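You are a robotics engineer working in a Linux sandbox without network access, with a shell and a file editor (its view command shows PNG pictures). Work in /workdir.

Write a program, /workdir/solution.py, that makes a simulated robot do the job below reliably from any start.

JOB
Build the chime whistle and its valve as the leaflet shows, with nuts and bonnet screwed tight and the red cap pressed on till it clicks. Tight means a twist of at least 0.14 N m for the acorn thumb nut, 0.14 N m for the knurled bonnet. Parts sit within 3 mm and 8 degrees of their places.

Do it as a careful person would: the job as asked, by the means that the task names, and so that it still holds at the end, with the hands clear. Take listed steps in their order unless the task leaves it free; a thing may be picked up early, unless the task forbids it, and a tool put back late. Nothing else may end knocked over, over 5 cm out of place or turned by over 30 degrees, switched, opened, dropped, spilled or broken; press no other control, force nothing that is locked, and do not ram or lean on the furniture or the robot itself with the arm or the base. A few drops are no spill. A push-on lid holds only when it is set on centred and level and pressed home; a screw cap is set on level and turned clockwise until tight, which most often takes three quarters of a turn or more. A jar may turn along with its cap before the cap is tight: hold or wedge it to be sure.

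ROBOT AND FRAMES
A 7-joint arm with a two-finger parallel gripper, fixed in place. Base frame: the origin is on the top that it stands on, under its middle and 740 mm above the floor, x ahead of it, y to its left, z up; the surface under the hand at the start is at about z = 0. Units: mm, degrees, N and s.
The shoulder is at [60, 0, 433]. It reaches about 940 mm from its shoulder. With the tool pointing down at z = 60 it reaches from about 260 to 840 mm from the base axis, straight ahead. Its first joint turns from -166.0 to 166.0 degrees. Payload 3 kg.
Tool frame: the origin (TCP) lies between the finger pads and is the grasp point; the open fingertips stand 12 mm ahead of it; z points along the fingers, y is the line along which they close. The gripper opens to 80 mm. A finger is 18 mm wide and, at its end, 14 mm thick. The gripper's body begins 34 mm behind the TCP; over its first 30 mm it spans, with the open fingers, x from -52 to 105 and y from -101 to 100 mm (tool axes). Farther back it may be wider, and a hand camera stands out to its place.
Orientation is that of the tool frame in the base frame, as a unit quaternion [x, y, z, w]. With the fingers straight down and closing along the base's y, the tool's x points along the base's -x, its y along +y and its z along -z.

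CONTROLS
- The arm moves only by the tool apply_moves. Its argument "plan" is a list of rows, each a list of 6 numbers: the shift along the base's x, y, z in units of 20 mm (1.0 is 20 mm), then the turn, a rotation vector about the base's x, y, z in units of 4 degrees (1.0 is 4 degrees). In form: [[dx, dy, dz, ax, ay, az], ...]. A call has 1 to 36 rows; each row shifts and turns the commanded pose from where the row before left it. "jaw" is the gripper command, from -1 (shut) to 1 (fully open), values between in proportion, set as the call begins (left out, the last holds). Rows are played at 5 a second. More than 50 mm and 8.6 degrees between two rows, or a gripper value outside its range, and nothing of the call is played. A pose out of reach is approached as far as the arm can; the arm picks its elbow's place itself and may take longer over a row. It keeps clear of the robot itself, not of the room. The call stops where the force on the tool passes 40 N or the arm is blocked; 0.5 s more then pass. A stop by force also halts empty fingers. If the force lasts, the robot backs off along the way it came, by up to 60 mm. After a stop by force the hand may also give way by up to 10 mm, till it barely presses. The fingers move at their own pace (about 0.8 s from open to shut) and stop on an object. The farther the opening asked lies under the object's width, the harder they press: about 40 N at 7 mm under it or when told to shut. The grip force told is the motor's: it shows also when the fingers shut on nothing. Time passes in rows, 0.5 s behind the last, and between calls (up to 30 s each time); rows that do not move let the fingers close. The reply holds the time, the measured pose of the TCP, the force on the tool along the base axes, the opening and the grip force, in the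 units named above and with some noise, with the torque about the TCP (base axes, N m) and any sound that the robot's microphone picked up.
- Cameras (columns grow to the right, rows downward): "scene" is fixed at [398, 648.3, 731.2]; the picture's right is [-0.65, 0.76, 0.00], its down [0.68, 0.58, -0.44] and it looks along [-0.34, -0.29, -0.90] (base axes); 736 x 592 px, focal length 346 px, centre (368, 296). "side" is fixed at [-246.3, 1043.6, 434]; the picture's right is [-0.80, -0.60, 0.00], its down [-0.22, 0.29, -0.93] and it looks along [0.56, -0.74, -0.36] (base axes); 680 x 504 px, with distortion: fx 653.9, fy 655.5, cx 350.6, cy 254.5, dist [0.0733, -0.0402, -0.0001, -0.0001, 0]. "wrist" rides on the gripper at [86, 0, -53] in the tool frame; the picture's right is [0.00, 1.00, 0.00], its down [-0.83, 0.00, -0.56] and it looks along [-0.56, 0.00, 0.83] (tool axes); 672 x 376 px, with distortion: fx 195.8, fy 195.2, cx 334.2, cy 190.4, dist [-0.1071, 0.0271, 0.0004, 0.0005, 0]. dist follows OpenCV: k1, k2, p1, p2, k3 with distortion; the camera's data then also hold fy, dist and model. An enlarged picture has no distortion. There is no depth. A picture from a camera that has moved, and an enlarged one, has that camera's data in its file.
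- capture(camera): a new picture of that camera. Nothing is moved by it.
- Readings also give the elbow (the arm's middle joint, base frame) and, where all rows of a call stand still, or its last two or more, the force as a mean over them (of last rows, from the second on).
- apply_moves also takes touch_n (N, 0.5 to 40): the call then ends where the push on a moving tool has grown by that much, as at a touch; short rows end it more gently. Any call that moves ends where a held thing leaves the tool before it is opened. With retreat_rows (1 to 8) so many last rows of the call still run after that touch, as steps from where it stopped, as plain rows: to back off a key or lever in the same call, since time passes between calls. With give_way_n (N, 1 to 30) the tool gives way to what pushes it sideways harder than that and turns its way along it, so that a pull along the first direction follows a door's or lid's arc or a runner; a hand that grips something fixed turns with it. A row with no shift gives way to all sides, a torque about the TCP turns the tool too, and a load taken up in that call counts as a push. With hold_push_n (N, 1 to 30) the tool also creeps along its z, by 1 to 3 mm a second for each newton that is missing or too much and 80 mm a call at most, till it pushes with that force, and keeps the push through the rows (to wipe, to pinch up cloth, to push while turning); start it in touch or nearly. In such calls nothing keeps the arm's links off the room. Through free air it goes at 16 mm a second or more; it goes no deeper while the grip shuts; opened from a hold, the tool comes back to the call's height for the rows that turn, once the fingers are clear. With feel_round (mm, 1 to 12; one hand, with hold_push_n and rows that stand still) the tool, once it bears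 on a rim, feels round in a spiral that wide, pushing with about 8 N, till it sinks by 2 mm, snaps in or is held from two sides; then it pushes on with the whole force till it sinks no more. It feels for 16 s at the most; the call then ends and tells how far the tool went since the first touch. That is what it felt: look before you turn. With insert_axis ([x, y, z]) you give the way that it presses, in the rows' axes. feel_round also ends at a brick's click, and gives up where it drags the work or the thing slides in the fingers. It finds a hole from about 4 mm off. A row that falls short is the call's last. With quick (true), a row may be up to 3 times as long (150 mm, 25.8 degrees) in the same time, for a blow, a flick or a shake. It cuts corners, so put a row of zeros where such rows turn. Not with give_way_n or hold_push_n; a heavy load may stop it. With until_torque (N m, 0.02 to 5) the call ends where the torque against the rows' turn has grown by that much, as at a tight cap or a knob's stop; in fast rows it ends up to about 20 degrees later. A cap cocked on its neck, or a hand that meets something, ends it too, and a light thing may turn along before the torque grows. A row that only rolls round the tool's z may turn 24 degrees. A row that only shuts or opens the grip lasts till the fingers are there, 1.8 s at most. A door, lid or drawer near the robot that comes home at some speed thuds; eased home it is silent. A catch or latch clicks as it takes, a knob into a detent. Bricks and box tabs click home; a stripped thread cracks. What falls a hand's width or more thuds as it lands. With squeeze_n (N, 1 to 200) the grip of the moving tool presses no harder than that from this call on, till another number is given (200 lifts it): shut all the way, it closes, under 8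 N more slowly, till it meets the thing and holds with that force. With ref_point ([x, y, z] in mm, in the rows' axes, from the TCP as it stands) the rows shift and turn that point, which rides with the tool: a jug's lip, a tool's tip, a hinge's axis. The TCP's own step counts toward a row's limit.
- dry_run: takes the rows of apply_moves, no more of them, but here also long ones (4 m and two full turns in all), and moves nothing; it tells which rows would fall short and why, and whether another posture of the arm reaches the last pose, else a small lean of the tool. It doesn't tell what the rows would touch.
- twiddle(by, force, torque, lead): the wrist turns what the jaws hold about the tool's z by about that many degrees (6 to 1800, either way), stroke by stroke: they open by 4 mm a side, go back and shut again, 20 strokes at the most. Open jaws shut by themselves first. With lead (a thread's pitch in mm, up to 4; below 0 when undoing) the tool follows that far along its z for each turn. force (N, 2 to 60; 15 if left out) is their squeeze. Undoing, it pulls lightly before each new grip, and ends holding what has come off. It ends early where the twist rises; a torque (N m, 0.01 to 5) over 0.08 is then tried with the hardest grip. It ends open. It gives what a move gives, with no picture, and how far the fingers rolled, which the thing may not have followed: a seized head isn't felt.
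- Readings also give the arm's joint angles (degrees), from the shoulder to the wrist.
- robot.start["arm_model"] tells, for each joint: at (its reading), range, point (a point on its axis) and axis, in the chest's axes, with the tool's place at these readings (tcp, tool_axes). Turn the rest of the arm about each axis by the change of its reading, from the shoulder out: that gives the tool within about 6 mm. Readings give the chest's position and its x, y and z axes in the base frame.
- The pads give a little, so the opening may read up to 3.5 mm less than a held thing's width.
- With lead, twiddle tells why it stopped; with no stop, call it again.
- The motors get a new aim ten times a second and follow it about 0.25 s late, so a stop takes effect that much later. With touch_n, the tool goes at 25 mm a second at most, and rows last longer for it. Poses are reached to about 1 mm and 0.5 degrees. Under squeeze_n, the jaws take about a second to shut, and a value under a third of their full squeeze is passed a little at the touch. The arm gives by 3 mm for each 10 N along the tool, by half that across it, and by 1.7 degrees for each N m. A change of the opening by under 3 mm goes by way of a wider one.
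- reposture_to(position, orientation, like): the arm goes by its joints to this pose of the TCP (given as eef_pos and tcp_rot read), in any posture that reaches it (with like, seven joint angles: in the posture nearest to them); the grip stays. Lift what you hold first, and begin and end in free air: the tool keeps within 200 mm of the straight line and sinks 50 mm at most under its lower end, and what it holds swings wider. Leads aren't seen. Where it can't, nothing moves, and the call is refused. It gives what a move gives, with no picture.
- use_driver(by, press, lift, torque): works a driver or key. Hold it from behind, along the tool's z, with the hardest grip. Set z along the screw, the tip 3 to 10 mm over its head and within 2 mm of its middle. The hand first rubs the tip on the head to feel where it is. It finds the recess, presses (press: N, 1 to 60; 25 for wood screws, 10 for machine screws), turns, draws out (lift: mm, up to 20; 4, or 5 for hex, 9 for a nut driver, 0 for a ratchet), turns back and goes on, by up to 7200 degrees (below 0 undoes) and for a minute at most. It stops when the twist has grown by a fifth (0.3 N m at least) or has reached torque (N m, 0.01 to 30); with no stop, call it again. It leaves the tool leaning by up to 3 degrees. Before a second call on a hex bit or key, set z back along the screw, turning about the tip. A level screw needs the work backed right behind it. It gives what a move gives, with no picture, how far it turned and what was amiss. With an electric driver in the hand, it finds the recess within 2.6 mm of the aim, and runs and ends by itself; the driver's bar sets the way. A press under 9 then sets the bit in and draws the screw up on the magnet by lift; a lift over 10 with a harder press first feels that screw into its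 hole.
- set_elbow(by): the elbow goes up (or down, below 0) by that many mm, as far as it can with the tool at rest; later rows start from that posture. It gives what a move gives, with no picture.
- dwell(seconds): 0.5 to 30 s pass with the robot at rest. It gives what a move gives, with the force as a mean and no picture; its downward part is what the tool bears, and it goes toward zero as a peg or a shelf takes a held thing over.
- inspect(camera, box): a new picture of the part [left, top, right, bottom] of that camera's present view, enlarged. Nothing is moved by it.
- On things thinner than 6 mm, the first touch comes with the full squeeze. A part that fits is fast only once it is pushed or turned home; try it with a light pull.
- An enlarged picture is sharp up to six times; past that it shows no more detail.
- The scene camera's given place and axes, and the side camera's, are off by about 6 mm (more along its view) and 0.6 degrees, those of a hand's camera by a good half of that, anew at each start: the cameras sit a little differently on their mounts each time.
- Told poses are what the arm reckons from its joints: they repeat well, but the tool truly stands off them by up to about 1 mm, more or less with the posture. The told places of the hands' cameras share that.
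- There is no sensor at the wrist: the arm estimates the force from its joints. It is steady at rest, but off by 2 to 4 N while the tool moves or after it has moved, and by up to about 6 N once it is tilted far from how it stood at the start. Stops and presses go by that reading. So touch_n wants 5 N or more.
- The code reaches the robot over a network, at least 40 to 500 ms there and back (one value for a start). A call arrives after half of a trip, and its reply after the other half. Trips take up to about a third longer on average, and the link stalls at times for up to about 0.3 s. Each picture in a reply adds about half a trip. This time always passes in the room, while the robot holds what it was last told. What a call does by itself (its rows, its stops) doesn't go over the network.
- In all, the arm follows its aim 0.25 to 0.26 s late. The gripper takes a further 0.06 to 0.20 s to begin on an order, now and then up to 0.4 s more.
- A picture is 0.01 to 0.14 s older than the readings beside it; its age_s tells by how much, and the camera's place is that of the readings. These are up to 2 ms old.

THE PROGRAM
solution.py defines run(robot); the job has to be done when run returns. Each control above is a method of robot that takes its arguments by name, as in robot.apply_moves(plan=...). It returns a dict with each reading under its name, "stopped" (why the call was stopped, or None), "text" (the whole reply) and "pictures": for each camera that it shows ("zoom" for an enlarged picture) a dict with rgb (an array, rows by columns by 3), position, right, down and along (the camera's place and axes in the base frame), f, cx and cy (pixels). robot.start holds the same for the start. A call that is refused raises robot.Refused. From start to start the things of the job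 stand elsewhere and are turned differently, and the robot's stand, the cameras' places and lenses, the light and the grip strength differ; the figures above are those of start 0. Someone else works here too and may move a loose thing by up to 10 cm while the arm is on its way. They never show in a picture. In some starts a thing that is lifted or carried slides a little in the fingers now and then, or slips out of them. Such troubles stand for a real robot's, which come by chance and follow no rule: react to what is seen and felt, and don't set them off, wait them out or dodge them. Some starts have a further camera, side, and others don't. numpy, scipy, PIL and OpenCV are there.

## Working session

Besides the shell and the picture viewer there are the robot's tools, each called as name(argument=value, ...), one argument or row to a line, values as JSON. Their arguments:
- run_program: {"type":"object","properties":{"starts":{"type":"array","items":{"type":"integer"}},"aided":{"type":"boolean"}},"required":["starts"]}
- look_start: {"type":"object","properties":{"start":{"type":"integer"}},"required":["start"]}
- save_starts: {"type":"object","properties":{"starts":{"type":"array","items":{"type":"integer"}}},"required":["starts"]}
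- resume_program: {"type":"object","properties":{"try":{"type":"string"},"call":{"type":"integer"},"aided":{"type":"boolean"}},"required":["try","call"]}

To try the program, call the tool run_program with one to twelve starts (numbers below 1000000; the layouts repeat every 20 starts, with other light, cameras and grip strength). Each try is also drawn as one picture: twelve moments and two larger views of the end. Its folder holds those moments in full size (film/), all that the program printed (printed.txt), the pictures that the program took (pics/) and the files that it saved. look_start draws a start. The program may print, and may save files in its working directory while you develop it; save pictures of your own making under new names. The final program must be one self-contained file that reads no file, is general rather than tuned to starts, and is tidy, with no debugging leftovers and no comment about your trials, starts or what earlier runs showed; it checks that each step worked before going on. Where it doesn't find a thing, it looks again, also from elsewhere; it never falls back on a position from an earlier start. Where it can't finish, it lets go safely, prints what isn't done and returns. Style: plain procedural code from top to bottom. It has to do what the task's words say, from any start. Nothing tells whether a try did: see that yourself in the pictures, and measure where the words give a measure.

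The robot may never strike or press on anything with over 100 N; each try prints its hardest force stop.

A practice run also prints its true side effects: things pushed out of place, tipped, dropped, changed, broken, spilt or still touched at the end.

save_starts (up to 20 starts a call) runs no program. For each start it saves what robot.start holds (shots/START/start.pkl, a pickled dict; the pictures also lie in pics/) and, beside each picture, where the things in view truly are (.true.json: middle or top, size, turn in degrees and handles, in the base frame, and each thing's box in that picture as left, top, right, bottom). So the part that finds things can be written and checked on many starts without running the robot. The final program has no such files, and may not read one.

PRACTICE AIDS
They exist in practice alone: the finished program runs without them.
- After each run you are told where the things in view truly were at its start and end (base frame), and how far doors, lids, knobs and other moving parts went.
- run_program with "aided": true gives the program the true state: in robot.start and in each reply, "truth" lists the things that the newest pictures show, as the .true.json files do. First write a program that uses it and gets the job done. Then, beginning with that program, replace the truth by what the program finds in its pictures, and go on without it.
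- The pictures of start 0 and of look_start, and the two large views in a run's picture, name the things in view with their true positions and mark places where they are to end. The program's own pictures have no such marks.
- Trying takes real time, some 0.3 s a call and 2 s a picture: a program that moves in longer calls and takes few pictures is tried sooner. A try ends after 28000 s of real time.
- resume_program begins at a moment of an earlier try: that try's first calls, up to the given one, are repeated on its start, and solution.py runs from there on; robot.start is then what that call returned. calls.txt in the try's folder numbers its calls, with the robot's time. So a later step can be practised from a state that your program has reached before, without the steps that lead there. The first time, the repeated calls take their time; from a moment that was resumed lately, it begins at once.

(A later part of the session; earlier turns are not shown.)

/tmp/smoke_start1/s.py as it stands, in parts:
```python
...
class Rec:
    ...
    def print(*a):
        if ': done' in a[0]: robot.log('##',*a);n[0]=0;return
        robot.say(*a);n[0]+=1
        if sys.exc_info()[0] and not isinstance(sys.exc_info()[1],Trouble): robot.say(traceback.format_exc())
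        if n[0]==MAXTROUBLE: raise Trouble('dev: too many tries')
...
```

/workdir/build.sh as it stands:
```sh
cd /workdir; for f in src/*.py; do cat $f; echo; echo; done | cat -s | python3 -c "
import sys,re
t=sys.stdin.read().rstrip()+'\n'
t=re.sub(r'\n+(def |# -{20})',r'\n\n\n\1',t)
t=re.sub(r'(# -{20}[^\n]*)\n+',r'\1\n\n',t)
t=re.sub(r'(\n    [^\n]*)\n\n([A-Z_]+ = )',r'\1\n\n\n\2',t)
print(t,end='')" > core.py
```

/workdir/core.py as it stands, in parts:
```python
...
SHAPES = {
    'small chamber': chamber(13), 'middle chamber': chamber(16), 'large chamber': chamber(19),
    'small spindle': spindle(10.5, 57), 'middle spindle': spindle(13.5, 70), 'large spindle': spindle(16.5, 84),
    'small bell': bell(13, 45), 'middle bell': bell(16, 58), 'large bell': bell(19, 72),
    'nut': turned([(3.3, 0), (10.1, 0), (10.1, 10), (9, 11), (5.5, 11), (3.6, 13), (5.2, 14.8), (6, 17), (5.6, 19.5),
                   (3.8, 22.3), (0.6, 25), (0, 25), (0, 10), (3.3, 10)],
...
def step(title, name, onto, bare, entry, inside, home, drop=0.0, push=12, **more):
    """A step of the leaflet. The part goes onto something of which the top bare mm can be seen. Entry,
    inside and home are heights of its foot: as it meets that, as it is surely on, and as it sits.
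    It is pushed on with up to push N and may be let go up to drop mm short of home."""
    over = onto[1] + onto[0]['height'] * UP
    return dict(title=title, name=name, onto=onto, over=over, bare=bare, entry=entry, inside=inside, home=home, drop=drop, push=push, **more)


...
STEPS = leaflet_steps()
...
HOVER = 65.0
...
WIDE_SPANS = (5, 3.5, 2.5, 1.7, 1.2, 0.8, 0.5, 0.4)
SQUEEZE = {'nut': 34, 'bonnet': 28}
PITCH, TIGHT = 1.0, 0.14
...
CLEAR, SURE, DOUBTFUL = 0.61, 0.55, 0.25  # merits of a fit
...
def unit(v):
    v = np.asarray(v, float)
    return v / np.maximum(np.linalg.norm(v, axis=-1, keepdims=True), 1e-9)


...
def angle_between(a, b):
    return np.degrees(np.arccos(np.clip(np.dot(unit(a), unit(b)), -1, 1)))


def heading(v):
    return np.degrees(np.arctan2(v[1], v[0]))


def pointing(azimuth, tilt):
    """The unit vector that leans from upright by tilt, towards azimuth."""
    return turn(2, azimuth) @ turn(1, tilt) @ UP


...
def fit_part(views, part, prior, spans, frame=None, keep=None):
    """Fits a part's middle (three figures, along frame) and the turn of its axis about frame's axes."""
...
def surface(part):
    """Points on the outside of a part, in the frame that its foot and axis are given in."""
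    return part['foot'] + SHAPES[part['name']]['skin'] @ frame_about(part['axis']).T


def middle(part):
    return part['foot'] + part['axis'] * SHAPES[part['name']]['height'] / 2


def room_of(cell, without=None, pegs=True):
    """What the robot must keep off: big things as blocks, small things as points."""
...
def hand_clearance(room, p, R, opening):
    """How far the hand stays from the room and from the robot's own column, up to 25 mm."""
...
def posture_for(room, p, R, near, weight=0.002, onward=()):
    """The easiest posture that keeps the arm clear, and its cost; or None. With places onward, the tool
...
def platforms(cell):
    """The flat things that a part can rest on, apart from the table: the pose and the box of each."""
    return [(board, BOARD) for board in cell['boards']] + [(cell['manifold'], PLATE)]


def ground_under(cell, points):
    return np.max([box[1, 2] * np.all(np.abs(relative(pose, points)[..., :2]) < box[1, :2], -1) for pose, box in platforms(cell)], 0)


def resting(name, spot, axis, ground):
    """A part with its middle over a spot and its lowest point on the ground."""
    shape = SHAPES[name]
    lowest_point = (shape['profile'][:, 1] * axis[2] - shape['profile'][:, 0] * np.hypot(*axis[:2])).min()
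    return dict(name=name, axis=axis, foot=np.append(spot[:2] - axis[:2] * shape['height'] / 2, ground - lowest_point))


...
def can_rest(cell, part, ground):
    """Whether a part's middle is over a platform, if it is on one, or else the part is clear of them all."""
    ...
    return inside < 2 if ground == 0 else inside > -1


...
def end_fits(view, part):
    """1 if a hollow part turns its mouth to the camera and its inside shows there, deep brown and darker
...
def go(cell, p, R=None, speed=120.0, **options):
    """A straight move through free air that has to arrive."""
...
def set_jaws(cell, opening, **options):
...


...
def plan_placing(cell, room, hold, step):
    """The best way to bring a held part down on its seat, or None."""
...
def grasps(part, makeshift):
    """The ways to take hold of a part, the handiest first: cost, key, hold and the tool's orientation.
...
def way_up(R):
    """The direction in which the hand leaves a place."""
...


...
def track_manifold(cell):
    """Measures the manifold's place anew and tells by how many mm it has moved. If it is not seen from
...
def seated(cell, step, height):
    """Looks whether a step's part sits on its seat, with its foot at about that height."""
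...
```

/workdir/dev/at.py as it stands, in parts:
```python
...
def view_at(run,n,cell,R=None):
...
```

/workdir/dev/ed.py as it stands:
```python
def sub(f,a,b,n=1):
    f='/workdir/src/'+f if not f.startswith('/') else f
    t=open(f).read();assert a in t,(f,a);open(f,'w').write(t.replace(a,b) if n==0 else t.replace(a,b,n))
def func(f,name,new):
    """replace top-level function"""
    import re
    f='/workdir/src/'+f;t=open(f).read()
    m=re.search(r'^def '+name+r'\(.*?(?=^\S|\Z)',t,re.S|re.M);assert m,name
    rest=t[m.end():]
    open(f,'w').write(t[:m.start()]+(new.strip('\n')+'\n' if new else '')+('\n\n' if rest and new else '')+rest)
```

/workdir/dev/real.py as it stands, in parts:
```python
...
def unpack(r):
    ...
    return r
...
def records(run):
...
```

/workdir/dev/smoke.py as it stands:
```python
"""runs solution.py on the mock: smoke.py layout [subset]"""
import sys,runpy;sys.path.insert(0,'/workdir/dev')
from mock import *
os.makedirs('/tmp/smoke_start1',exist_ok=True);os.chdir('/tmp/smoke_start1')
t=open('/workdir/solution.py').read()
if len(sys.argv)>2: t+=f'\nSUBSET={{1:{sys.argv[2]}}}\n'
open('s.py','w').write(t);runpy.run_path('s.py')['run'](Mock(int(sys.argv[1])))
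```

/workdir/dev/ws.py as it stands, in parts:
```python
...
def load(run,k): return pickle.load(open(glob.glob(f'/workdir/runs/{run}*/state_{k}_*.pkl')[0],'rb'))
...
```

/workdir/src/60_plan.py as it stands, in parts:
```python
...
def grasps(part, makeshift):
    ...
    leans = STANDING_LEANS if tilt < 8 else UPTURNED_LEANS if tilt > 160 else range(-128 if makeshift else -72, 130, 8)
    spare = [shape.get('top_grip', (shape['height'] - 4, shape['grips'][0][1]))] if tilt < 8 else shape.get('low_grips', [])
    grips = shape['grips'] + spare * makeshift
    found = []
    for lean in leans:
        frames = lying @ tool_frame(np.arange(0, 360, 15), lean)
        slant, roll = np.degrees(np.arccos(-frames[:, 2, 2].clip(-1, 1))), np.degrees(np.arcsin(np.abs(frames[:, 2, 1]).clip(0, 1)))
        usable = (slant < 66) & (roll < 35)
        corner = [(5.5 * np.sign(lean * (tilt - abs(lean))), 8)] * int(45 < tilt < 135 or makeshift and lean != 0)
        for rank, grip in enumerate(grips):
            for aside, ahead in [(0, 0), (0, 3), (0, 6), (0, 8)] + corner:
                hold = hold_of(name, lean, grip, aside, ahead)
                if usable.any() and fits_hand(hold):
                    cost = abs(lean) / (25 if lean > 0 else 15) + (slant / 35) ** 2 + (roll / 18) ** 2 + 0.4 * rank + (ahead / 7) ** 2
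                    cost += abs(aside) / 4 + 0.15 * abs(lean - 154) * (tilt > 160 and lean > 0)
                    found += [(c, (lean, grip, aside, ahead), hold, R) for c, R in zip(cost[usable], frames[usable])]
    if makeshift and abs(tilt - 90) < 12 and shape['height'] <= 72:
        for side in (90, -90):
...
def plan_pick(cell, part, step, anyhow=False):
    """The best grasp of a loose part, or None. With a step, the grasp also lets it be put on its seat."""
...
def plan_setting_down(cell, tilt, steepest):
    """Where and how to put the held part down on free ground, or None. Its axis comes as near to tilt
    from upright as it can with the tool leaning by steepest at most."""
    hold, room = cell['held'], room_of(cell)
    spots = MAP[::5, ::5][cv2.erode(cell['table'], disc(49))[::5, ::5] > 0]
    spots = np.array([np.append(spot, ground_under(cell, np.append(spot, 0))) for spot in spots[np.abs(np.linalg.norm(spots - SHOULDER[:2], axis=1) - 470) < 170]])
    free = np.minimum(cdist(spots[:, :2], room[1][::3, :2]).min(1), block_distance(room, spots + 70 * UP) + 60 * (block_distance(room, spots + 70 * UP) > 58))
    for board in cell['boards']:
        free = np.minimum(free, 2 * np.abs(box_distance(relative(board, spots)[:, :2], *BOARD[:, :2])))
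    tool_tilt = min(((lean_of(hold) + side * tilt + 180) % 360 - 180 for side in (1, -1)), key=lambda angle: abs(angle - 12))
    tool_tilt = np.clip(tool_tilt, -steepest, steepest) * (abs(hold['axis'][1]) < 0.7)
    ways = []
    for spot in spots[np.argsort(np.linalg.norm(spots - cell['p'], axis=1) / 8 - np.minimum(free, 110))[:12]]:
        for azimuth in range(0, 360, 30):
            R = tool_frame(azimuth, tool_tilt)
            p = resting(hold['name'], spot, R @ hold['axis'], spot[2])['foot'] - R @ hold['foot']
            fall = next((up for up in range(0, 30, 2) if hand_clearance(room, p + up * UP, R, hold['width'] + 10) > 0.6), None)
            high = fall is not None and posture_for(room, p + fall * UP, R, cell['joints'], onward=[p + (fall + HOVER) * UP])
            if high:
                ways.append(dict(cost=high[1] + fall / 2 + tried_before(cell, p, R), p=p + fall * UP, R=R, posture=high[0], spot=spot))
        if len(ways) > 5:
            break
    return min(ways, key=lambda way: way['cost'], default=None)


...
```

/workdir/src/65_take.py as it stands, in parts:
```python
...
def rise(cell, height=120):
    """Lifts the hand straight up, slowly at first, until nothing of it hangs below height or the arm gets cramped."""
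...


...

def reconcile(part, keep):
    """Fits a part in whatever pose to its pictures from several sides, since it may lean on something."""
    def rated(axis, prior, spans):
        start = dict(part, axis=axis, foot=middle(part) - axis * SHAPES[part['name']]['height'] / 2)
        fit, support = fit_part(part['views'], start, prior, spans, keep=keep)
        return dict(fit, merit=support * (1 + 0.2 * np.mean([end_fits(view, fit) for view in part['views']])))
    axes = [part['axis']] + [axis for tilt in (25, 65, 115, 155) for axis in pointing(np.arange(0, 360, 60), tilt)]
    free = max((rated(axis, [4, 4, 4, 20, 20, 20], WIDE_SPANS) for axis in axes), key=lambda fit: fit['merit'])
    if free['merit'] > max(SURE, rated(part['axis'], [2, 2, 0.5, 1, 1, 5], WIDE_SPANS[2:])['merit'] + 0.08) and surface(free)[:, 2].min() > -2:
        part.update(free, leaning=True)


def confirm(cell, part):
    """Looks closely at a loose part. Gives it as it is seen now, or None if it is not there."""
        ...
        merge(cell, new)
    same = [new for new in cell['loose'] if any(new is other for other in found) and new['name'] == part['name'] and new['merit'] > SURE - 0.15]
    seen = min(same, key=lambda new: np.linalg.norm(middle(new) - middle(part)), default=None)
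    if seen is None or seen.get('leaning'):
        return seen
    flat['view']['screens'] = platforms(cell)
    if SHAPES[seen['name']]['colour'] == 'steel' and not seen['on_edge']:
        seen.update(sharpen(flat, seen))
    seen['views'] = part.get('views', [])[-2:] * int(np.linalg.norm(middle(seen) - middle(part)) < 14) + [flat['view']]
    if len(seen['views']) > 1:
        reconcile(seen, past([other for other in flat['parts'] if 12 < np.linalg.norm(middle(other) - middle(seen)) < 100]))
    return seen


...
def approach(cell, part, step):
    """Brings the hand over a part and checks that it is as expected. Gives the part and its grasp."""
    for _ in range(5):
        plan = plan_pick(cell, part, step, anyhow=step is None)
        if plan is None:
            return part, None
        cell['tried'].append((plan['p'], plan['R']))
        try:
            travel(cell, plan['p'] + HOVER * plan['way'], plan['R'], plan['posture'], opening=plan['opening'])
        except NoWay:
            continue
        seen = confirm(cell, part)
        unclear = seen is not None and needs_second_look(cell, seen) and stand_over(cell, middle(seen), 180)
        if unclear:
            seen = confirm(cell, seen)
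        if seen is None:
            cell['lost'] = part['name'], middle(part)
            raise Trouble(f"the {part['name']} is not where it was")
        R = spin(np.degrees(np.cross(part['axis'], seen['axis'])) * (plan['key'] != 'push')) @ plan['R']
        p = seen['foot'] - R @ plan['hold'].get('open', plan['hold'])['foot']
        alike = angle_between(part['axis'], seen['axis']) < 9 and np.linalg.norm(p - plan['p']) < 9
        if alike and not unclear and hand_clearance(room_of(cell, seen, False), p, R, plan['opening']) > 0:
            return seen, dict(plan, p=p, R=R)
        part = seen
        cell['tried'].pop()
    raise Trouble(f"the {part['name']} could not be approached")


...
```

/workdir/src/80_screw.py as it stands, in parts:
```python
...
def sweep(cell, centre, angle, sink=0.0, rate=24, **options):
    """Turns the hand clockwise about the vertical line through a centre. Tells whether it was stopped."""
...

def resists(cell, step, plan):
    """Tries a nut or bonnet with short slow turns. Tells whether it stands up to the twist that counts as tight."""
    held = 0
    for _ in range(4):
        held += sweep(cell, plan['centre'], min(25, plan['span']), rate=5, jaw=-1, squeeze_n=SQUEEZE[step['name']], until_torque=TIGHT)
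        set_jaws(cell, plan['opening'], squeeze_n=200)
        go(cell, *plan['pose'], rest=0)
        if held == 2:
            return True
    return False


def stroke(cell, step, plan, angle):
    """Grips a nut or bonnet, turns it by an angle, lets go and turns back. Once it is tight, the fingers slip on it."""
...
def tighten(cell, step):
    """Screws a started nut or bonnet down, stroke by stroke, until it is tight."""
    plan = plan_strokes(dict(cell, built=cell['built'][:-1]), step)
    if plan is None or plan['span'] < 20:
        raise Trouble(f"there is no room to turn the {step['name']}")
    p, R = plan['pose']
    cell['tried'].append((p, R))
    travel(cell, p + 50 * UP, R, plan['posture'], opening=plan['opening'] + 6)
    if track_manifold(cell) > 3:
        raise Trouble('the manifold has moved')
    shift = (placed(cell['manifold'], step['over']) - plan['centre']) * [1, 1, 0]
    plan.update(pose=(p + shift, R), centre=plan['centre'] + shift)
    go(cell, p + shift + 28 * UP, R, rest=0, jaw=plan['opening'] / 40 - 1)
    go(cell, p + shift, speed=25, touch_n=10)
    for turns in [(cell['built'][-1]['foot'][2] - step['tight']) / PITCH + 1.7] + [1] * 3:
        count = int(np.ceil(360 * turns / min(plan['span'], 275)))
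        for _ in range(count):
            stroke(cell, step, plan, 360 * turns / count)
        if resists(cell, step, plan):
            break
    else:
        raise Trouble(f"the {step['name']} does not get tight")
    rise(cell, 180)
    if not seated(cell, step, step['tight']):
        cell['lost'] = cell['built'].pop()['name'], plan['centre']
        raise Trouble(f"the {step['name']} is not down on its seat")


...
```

```bash
cd /workdir; cp -r src /tmp/src_032; cat > /tmp/e.py <<'E'
from ed import *
sub('60_plan.py',"""        corner = [(5.5 * np.sign(lean * (tilt - abs(lean))), 8)] * int(45 < tilt < 135 or makeshift and lean != 0)
""","""        side = np.sign(lean * (tilt - abs(lean)))
        corner = [(5.5 * side, 8), (6.3 * side, 8.7)][:(45 < tilt < 135 or makeshift and lean != 0) * (1 + (shape['radius'] < 7))]
""")
sub('60_plan.py',"""    ways = []
    for spot in spots[np.argsort(np.linalg.norm(spots - cell['p'], axis=1) / 8 - np.minimum(free, 110))[:12]]:""",
"""    ways, used = [], sum(np.linalg.norm((spots - p)[:, :2], axis=1) < 60 for p, _ in cell['tried'])
    for spot in spots[np.argsort(np.linalg.norm(spots - cell['p'], axis=1) / 8 - np.minimum(free, 110) + 8 * used)[:12]]:""")
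func('65_take.py','reconcile','''def sighted(views):
    """The point nearest to the lines of sight on which a part's middle was seen in some pictures."""
    across = [np.eye(3) - np.outer(*[unit(view['middle'] - view['p'])] * 2) * 0.99 for view in views]
    return np.linalg.solve(sum(across), sum(weight @ view['middle'] for weight, view in zip(across, views)))


def reconcile(cell, part, keep):
    """Fits a part in whatever pose to its pictures from several sides, since it may lean on something
    or have been mistaken for standing."""
    def rated(centre, axis, prior, spans):
        start = dict(part, axis=axis, foot=centre - axis * SHAPES[part['name']]['height'] / 2)
        fit, support = fit_part(part['views'], start, prior, spans, keep=keep)
        return dict(fit, merit=support * (1 + 0.2 * np.mean([end_fits(view, fit) for view in part['views']])))
    axes = [part['axis']] + [axis for tilt in (25, 65, 115, 155) for axis in pointing(np.arange(0, 360, 60), tilt)]
    starts = [(middle(part), axis) for axis in axes]
    if np.linalg.norm(sighted(part['views']) - middle(part)) > 3:
        starts += [(sighted(part['views']), axis) for axis in axes + list(pointing(np.arange(0, 360, 30), 90))]
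    free = max((rated(*start, [4, 4, 4, 20, 20, 20], WIDE_SPANS) for start in starts), key=lambda fit: fit['merit'])
    if free['merit'] > max(SURE, rated(middle(part), part['axis'], [2, 2, 0.5, 1, 1, 5], WIDE_SPANS[2:])['merit'] + 0.08) and surface(free)[:, 2].min() > -2:
        level = resting(part['name'], middle(free), pointing(heading(free['axis']), SHAPES[part['name']]['rests'][0]), ground_under(cell, middle(free)))
        lying = angle_between(level['axis'], free['axis']) < 5 and abs((middle(level) - middle(free))[2]) < 1.5
        part.update(dict(free, **level) if lying else free, leaning=True)
''')
sub('65_take.py',"""+ [flat['view']]
    if len(seen['views']) > 1:
        reconcile(seen,""","""+ [flat['view']]
    flat['view']['middle'] = middle(seen)
    if len(seen['views']) > 1:
        reconcile(cell, seen,""")
sub('65_take.py',"""        plan = plan_pick(cell, part, step, anyhow=step is None)
        if plan is None:
""","""        plan = plan_pick(cell, part, step, anyhow=step is None)
        if plan is None and part['name'] == 'spring' and part['axis'][2] < 0.7:
            part.update(foot=2 * middle(part) - part['foot'], axis=-part['axis'])  # its ends are alike
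            plan = plan_pick(cell, part, step, anyhow=step is None)
        if plan is None:
""")
func('80_screw.py','resists','''def resists(cell, step, plan):
    """Tries a nut or bonnet with short turns, gripping harder after a miss. Tells whether it stands up
    twice to the twist that counts as tight."""
    held = 0
    for trial in range(4):
        squeeze = SQUEEZE[step['name']] if held == trial else 200
        held += sweep(cell, plan['centre'], min(48, plan['span']), rate=8, jaw=-1, squeeze_n=squeeze, until_torque=TIGHT)
        set_jaws(cell, plan['opening'], squeeze_n=200)
        go(cell, *plan['pose'], rest=0)
        if held == 2:
            return True
    return False
''')
sub('80_screw.py',"""    rise(cell, 180)
    if not seated(cell, step, step['tight']):""","""    rise(cell, 180)
    track_manifold(cell)
    if not seated(cell, step, step['tight']):""")
E
dev/py /tmp/e.py; sh build.sh; cat > /tmp/a.py <<'E'
from at import *
run='032_start308';R=records(run)
for first in (0,1,2,3):
    c,part=pickle.load(open('/tmp/s308_415.pkl','rb'))
    for n in (418,422,426,430,434,438,444,448,452,454)[first:first+5]:
        v=view_at(run,n,c,R);core.look_at=lambda *a:v
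        t=time.time();s=core.confirm(c,part)
        print(n,None if s is None else (middle(s).round(1),s['axis'].round(2),round(s['merit'],2),s.get('on_edge'),s.get('leaning'),len(s.get('views',[]))),round(time.time()-t,1),flush=True)
        part=s or part
    print()
for n in (415,475):
    c,part=pickle.load(open(f'/tmp/s308_{n}.pkl','rb'));step=STEPS[12]
    for i in range(2):
        p=plan_pick(c,part,step);print('pick',p and (p['key'],p['cost']))
        part.update(foot=2 * middle(part) - part['foot'], axis=-part['axis'])
print([t for t in unpack(R[418][2])['truth'] if 'spring' in t['name']])
E
timeout 500 dev/py /tmp/a.py
```

```text
418 (array([489.7, 107.4,   5.9]), array([0.95, 0.31, 0.  ]), np.float64(0.75), False, None, 1) 2.3
422 (array([493.5, 106.9,   5.9]), array([ 0.95,  0.32, -0.  ]), np.float64(0.71), False, None, 2) 6.3
426 (array([498.6, 111. ,  14.8]), array([ 0., -0.,  1.]), np.float64(0.73), False, None, 3) 9.9
430 (array([490.2, 105.3,  10. ]), array([ 0.88,  0.36, -0.32]), np.float64(0.8), True, None, 3) 6.9
434 (array([500.6, 109.4,  14.8]), array([ 0., -0.,  1.]), np.float64(0.77), False, None, 3) 9.4

422 (array([489.9, 105.7,   5.9]), array([0.95, 0.32, 0.  ]), np.float64(0.71), False, None, 1) 1.3
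426 (array([498.6, 111. ,  14.8]), array([ 0., -0.,  1.]), np.float64(0.73), False, None, 2) 5.9
430 (array([490.2, 105.3,  10. ]), array([ 0.88,  0.36, -0.32]), np.float64(0.8), True, None, 3) 9.7
434 (array([500.6, 109.4,  14.8]), array([ 0., -0.,  1.]), np.float64(0.77), False, None, 3) 9.9
438 (array([490. , 105.1,  10. ]), array([ 0.86,  0.37, -0.34]), np.float64(0.68), True, None, 3) 9.0

426 (array([498.6, 111. ,  14.8]), array([ 0., -0.,  1.]), np.float64(0.73), False, None, 1) 1.5
430 (array([489.5, 105.8,   5.9]), array([0.94, 0.35, 0.  ]), np.float64(0.71), False, None, 2) 6.3
434 (array([500.6, 109.4,  14.8]), array([ 0., -0.,  1.]), np.float64(0.77), False, None, 1) 2.5
438 (array([490. , 105.1,  10. ]), array([ 0.86,  0.37, -0.34]), np.float64(0.68), True, None, 2) 8.3
444 (array([496.1, 108.4,  14.8]), array([-0., -0.,  1.]), np.float64(0.77), False, None, 3) 14.1

430 (array([489.9, 105.3,  10. ]), array([ 0.88,  0.35, -0.32]), np.float64(0.72), True, None, 1) 0.4
434 (array([500.6, 109.4,  14.8]), array([ 0., -0.,  1.]), np.float64(0.77), False, None, 2) 9.2
438 (array([490. , 105.1,  10. ]), array([ 0.86,  0.37, -0.34]), np.float64(0.68), True, None, 3) 11.6
444 (array([496.1, 108.4,  14.8]), array([-0., -0.,  1.]), np.float64(0.77), False, None, 3) 10.7
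448 (array([489.8, 105.9,   5.9]), array([-0.94, -0.33,  0.  ]), np.float64(0.74), False, None, 3) 4.6

pick None
pick None
pick None
pick ((-56, (24, 11.5), np.float64(-6.3), 8.7), np.float64(16.62829620597233))
[{'name': 'valve spring', 'centre': [491.0, 107.0, 6.0], 'size': [12.0, 11.0, 30.0], 'yaw': 110.0, 'tilt': 90, 'foot_top_z': [-2.0, 14.0]}]
```

```bash
cd /workdir; sed -n 1,22p src/10_shapes.py | cut -c1-200; cat src/35_models.py; cat > /tmp/a.py <<'E'
from at import *
run='032_start308';R=records(run)
c,part=pickle.load(open('/tmp/s308_415.pkl','rb'))
V={n:dict(view_at(run,n,c,R),screens=platforms(c)) for n in (418,422,426,430,434,438,444,448)}
def P(m,a): a=unit(np.array(a,float));return dict(name='spring',axis=a,foot=np.array(m)-a*SHAPES['spring']['height']/2)
H=dict(flat=P((490,106,5.7),(.94,.34,0)),stand=P((498.6,111,14.8),(0,0,1)),stand2=P((500.6,109.4,14.8),(0,0,1)),edge=P((490.2,105.3,10),(.88,.36,-.32)))
for ns in [(n,) for n in V]+[(418,422),(422,426),(418,422,426),(422,426,430),(426,430,434),(434,438,444)]:
    print(ns,end=' ')
    for k,h in H.items():
        f,s=fit_part([V[n] for n in ns],h,[2,2,.5,1,1,5],WIDE_SPANS[2:]);print(k,round(s,2),end=' ')
    f,s=fit_part([V[n] for n in ns],H['flat'],[4,4,4,20,20,20],WIDE_SPANS);print('free',round(s,2),middle(f).round(1),f['axis'].round(2))
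E
timeout 500 dev/py /tmp/a.py
```

```text
# ---------------------------------------------------------------- the kit

def turned(profile, pieces, colour, filled=0.9, crisp=1.0, rests=(90,), sway=0.7, ribbed=0.0, seam=-1, **more):
    """A lathe-turned part. The profile runs (radius, height) from the foot up the outside and back
    down the inside; pieces are the height ranges in which the outside is convex, and rests the
    tilts of its axis when it lies on its side."""
    profile = np.array(profile, float)
    along = np.roll(profile, -1, 0) - profile
    normal = np.column_stack([along[:, 1], -along[:, 0]]) / np.linalg.norm(along, axis=1)[:, None]
    radius, height = profile.max(0)
    solid = np.zeros((int(height * 10) + 3, int(radius * 10) + 3), np.uint8)
    cv2.fillPoly(solid, [np.rint(profile * 10 + [0, 1]).astype(np.int32)], 1)
    solid = cv2.erode(solid, np.ones((3, 3), np.uint8))
    outside = profile[:np.flatnonzero(profile[:, 1] == height)[0] + 1]
    rings = []
    for low, high, widest in pieces:
        ring = outside[(outside[:, 1] >= low) & (outside[:, 1] <= high) & (outside[:, 0] <= widest)]
        rings.append(np.vstack([np.column_stack([r * CIRCLE, np.full(len(CIRCLE), h)]) for r, h in ring]))
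    sharp = ((normal * np.roll(normal, 1, 0)).sum(1) < 0.8) | (profile[:, 1] == seam)
    skin = [a + (b - a) * share for a, b in zip(outside, outside[1:])
            for share in np.linspace(0, 1, int(np.linalg.norm(b - a) / 6) + 1, endpoint=False)] + [outside[-1]]
    skin = np.array([(r * x, r * y, h) for r, h in skin for x, y in CIRCLE[::1 if r > 7 else 2]])
def manifold_edges(cell, eye):
    """The edges of the manifold and of what is built on it that can be seen from the eye, in its own frame."""
    things = FITTINGS + [(SHAPES[part['name']], part['foot']) for part in cell['built']]
    edges = [box_edges(low, high, 4, eye) for low, high in (PLATE, BAR)]
    edges = [(points[points[:, 2] > box[0, 2]], ways[points[:, 2] > box[0, 2]]) for (points, ways), box in zip(edges, (PLATE, BAR))]
    edges += [outline(shape, foot, UP, eye, 1.2) for shape, foot in things]
    points, tangents = (np.vstack(column) for column in zip(*edges))
    owner = np.repeat(np.arange(len(edges)), [len(edge[0]) for edge in edges]) - 2
    hidden = crosses_box(points, eye, BAR[0] + 0.5, BAR[1] - 0.5)
    for k, (shape, foot) in enumerate(things):
        hidden |= (owner != k) & behind_part(shape, foot, UP, points, eye)
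    return points[~hidden], tangents[~hidden]


def fit_manifold(cell, views, pose, prior, spans, keep=None):
    """Fits the manifold's x, y, yaw and z and the six figures of the camera's mounting error."""
    def model(view, values):
        correct(view, values[4:])
        points, tangents = manifold_edges(cell, relative(values, view['p']) - values[3] * UP)

        def reproject(other):
            return project(correct(dict(view), other[4:]), placed(other, points) + other[3] * UP)
        return placed(values, points) + values[3] * UP, tangents @ turn(2, values[2]).T, reproject
    return fit_edges(views, model, np.concatenate([pose[:3], [0], cell['error']]), prior, spans, keep)


def fit_part(views, part, prior, spans, frame=None, keep=None):
    """Fits a part's middle (three figures, along frame) and the turn of its axis about frame's axes."""
    shape, centre = SHAPES[part['name']], middle(part)
    frame = np.eye(3) if frame is None else frame

    def pose_of(values):
        axis = spin(frame @ values[3:]) @ part['axis']
        return centre + frame @ values[:3] - axis * shape['height'] / 2, axis
    values, support, _ = fit_edges(views, part_model(shape, pose_of), np.zeros(6), prior, spans, keep)
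    foot, axis = pose_of(values)
    return dict(part, foot=foot, axis=axis), support
(418,) flat 0.75 stand 0.68 stand2 0.67 edge 0.67 free 0.74 [489.5 106.2   3.1] [0.94 0.33 0.08]
(422,) flat 0.6 stand 0.43 stand2 0.43 edge 0.66 free 0.68 [493.5 106.8   5.6] [ 0.95  0.32 -0.04]
(426,) flat 0.72 stand 0.65 stand2 0.69 edge 0.65 free 0.7 [490.7 106.    5.3] [0.95 0.3  0.1 ]
(430,) flat 0.7 stand 0.43 stand2 0.4 edge 0.75 free 0.76 [492.8 106.9   5.9] [ 0.9   0.36 -0.24]
(434,) flat 0.74 stand 0.7 stand2 0.73 edge 0.66 free 0.75 [490.1 106.1   4.4] [0.94 0.33 0.07]
(438,) flat 0.73 stand 0.42 stand2 0.41 edge 0.7 free 0.78 [491.  106.2   6.2] [ 0.9   0.39 -0.2 ]
(444,) flat 0.72 stand 0.71 stand2 0.67 edge 0.63 free 0.7 [489.6 106.1   3.3] [0.95 0.29 0.06]
(448,) flat 0.71 stand 0.4 stand2 0.41 edge 0.75 free 0.74 [492.1 106.8   4.8] [ 0.9   0.39 -0.2 ]
(418, 422) flat 0.67 stand 0.54 stand2 0.52 edge 0.66 free 0.7 [491.3 106.2   6.9] [ 0.92  0.32 -0.24]
(422, 426) flat 0.67 stand 0.54 stand2 0.53 edge 0.66 free 0.69 [491.7 106.3   6.2] [ 0.93  0.31 -0.19]
(418, 422, 426) flat 0.68 stand 0.59 stand2 0.56 edge 0.66 free 0.68 [491.4 106.3   6.3] [ 0.92  0.33 -0.2 ]
(422, 426, 430) flat 0.68 stand 0.51 stand2 0.49 edge 0.66 free 0.68 [491.9 106.4   6.8] [ 0.9   0.35 -0.24]
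(426, 430, 434) flat 0.7 stand 0.59 stand2 0.58 edge 0.69 free 0.71 [491.2 106.5   5.6] [ 0.93  0.34 -0.13]
(434, 438, 444) flat 0.73 stand 0.61 stand2 0.6 edge 0.63 free 0.72 [491.4 106.5   5.1] [ 0.94  0.32 -0.13]
```

```bash
cd /workdir; cat > /tmp/e.py <<'E'
from ed import *
func('65_take.py','reconcile','''def reconcile(cell, part, keep):
    """Fits a part to its pictures from several sides. It may turn out to lie flat after all, or to lean on something."""
    shape, firm, loose = SHAPES[part['name']], ([2, 2, 0.5, 1, 1, 5], WIDE_SPANS[2:]), ([4, 4, 4, 20, 20, 20], WIDE_SPANS)

    def rated(centre, axis, settings):
        fit, support = fit_part(part['views'], dict(part, axis=axis, foot=centre - axis * shape['height'] / 2), *settings, keep=keep)
        return dict(fit, merit=support * (1 + 0.2 * np.mean([end_fits(view, fit) for view in part['views']])))
    axes = [part['axis']] + [axis for tilt in (25, 65, 115, 155) for axis in pointing(np.arange(0, 360, 60), tilt)]
    centres = [middle(part)] + [sighted(part['views'])] * int(np.linalg.norm(sighted(part['views']) - middle(part)) > 4)
    free = max((rated(centre, axis, loose) for centre in centres for axis in axes), key=lambda fit: fit['merit'])
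    ground = ground_under(cell, middle(free))
    level = resting(part['name'], middle(free), pointing(heading(free['axis']), shape['rests'][0]), ground)
    level, given = (rated(middle(start), start['axis'], firm) for start in (level, part))
    fits = [(given['merit'] - 0.08 * part['on_edge'], None), (level['merit'] - 0.05 if can_rest(cell, level, ground) else 0, level),
            (free['merit'] - 0.08 if surface(free)[:, 2].min() > -2 else 0, free)]
    best = max(fits, key=lambda fit: fit[0])[1]
    if best is not None and best['merit'] > SURE:
        part.update(best, leaning=True)
''')
E
dev/py /tmp/e.py; sh build.sh; cat > /tmp/a.py <<'E'
from at import *
run='032_start308';R=records(run)
for first in (0,1,2,3,4):
    c,part=pickle.load(open('/tmp/s308_415.pkl','rb'))
    for n in (418,422,426,430,434,438,444,448,452,454)[first:first+4]:
        v=view_at(run,n,c,R);core.look_at=lambda *a:v
        t=time.time();s=core.confirm(c,part)
        print(n,None if s is None else (middle(s).round(1),s['axis'].round(2),round(s['merit'],2),s.get('on_edge'),s.get('leaning'),len(s.get('views',[]))),round(time.time()-t,1),flush=True)
        part=s or part
    print()
E
cat > /tmp/a2.py <<'E'
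from at import *
c,part=pickle.load(open(f'/tmp/s308_475.pkl','rb'));step=STEPS[12];room=room_of(c,part)
for i in range(2):
    D={}
    for cost,k,h,R in grasps(part,False):
        if k[2]!=0:
            p=part['foot']-R@h['foot'];cl=hand_clearance(room,p,R,19.5)
            if cl>D.get((k[0],k[3]),(-99,))[0]: D[k[0],k[3]]=(round(cl,1),bool(posture_for(room,p,R,c['joints'],onward=[p+HOVER*way_up(R)])),round(cost,1),h)
    print([(k,float(v[0]),v[1],float(v[2]),bool(v[0]>.6 and plan_placing(c,room,v[3],step))) for k,v in sorted(D.items()) if v[0]>-1])
    part.update(foot=2 * middle(part) - part['foot'], axis=-part['axis'])
E
timeout 500 dev/py /tmp/a.py & timeout 300 dev/py /tmp/a2.py > /tmp/o2; wait; cat /tmp/o2
```

```text
418 (array([489.7, 107.4,   5.9]), array([0.95, 0.31, 0.  ]), np.float64(0.75), False, None, 1) 4.4
422 (array([493.5, 106.9,   5.9]), array([ 0.95,  0.32, -0.  ]), np.float64(0.71), False, None, 2) 5.9
426 (array([491.5, 106.5,   5.4]), array([ 0.94,  0.34, -0.01]), np.float64(0.71), False, True, 3) 14.4
430 (array([491.4, 106.7,   5.3]), array([ 0.94,  0.34, -0.02]), np.float64(0.76), False, True, 3) 0.4

422 (array([489.9, 105.7,   5.9]), array([0.95, 0.32, 0.  ]), np.float64(0.71), False, None, 1) 2.1
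426 (array([492.6, 106.3,   5.8]), array([-0.96, -0.29,  0.  ]), np.float64(0.67), False, True, 2) 10.5
430 (array([490.2, 105.3,  10. ]), array([ 0.88,  0.36, -0.32]), np.float64(0.8), True, None, 3) 13.4
434 (array([492.4, 106.7,   5.8]), array([-0.95, -0.31,  0.  ]), np.float64(0.69), False, True, 3) 15.0

426 (array([498.6, 111. ,  14.8]), array([ 0., -0.,  1.]), np.float64(0.73), False, None, 1) 2.5
430 (array([489.5, 105.8,   5.9]), array([0.94, 0.35, 0.  ]), np.float64(0.71), False, None, 2) 10.1
434 (array([500.6, 109.4,  14.8]), array([ 0., -0.,  1.]), np.float64(0.77), False, None, 1) 2.6
438 (array([492.4, 106.6,   5.8]), array([-0.96, -0.29,  0.  ]), np.float64(0.67), True, True, 2) 10.0

430 (array([489.9, 105.3,  10. ]), array([ 0.88,  0.35, -0.32]), np.float64(0.72), True, None, 1) 0.5
434 (array([500.6, 109.4,  14.8]), array([ 0., -0.,  1.]), np.float64(0.77), False, None, 2) 11.4
438 (array([490. , 105.1,  10. ]), array([ 0.86,  0.37, -0.34]), np.float64(0.68), True, None, 3) 14.3
444 (array([496.1, 108.4,  14.8]), array([-0., -0.,  1.]), np.float64(0.77), False, None, 3) 13.6

434 (array([500.6, 109.4,  14.8]), array([ 0., -0.,  1.]), np.float64(0.77), False, None, 1) 2.0
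438 (array([492.3, 106.9,   5.7]), array([-0.96, -0.27,  0.  ]), np.float64(0.65), True, True, 2) 9.4
444 (array([492.1, 107. ,   5.7]), array([-0.97, -0.25,  0.01]), np.float64(0.78), True, True, 2) 0.3
448 (array([492.4, 107.1,   5.8]), array([-0.97, -0.26,  0.01]), np.float64(0.79), True, True, 2) 0.3

[((88, 8), 1.2, True, 6.2, False), ((88, 8.7), 2.0, True, 6.6, False), ((96, 8), 1.0, True, 6.6, False), ((96, 8.7), 1.8, True, 7.0, False), ((104, 8), 0.6, True, 7.0, False), ((104, 8.7), 1.5, True, 7.4, False), ((112, 8), 0.3, True, 7.6, False), ((112, 8.7), 1.3, True, 8.0, False), ((120, 8), 0.1, True, 8.2, False), ((120, 8.7), 1.1, True, 8.7, False), ((128, 8), 0.0, True, 9.0, False), ((128, 8.7), 1.1, True, 9.4, False)]
[((-72, 8), 0.5, True, 7.7, False), ((-72, 8.7), 1.4, True, 8.2, False), ((-64, 8), 0.2, True, 7.5, False), ((-64, 8.7), 1.2, True, 7.9, False), ((-56, 8), 0.1, True, 7.4, False), ((-56, 8.7), 1.1, True, 7.8, True), ((-48, 8.7), -0.8, False, 7.8, False), ((72, 8), 0.5, True, 5.8, False), ((72, 8.7), 1.4, True, 6.3, False), ((80, 8), 0.8, True, 6.0, False), ((80, 8.7), 1.6, True, 6.4, False), ((88, 8), 1.2, True, 6.2, False), ((88, 8.7), 2.0, True, 6.6, False), ((96, 8), 1.0, True, 6.6, False), ((96, 8.7), 1.8, True, 7.0, False), ((104, 8), 0.6, True, 7.0, False), ((104, 8.7), 1.5, True, 7.4, False)]
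```

```bash
cd /workdir; ls; wc -l core.py; cat mk.sh; cat build.sh; ls runs | tail -5
```

```text
__pycache__
build.sh
core.py
cores
dev
mk.sh
mont.py
pics
runs
shots
solution.py
src
src_old1
src_old2
start0
2417 core.py
# mk.sh [subset] [maxtrouble] [budget]: self-contained traced solution
cd /workdir; sh build.sh; (cat core.py dev/tail.py; echo "SUBSET,MAXTROUBLE,BUDGET,DROP=${1:-dict()},${2:-8},${3:-4200},${4:-0}") > solution.py; mkdir -p cores; cp core.py cores/core_$(ls runs | tail -1 | cut -c1-3)_next.py
cd /workdir; for f in src/*.py; do cat $f; echo; echo; done | cat -s | python3 -c "
import sys,re
t=sys.stdin.read().rstrip()+'\n'
t=re.sub(r'\n+(def |# -{20})',r'\n\n\n\1',t)
t=re.sub(r'(# -{20}[^\n]*)\n+',r'\1\n\n',t)
t=re.sub(r'(\n    [^\n]*)\n\n([A-Z_]+ = )',r'\1\n\n\n\2',t)
print(t,end='')" > core.py
031_start311
032_start215
032_start301
032_start303
032_start308
```

```bash
cd /workdir; sh build.sh; sh mk.sh; time timeout 500 python3 dev/smoke.py 6 "[0,3,9]" 2>&1 | tail -30
```

```text
   [seat] small chamber [0.01 0.04] 34.0 0.0 lean 0 turned None
   [seat] small spindle [ 0.07 -0.06] -0.0 0.0 lean 0 turned None
   [seat] nut on the small bell [-0.17  0.58] -1.8 0.0 lean 0 turned 200.0
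[153 226s] end, real 65 cpu 67
real	1m6.621s
user	1m6.261s
sys	0m0.795s
```

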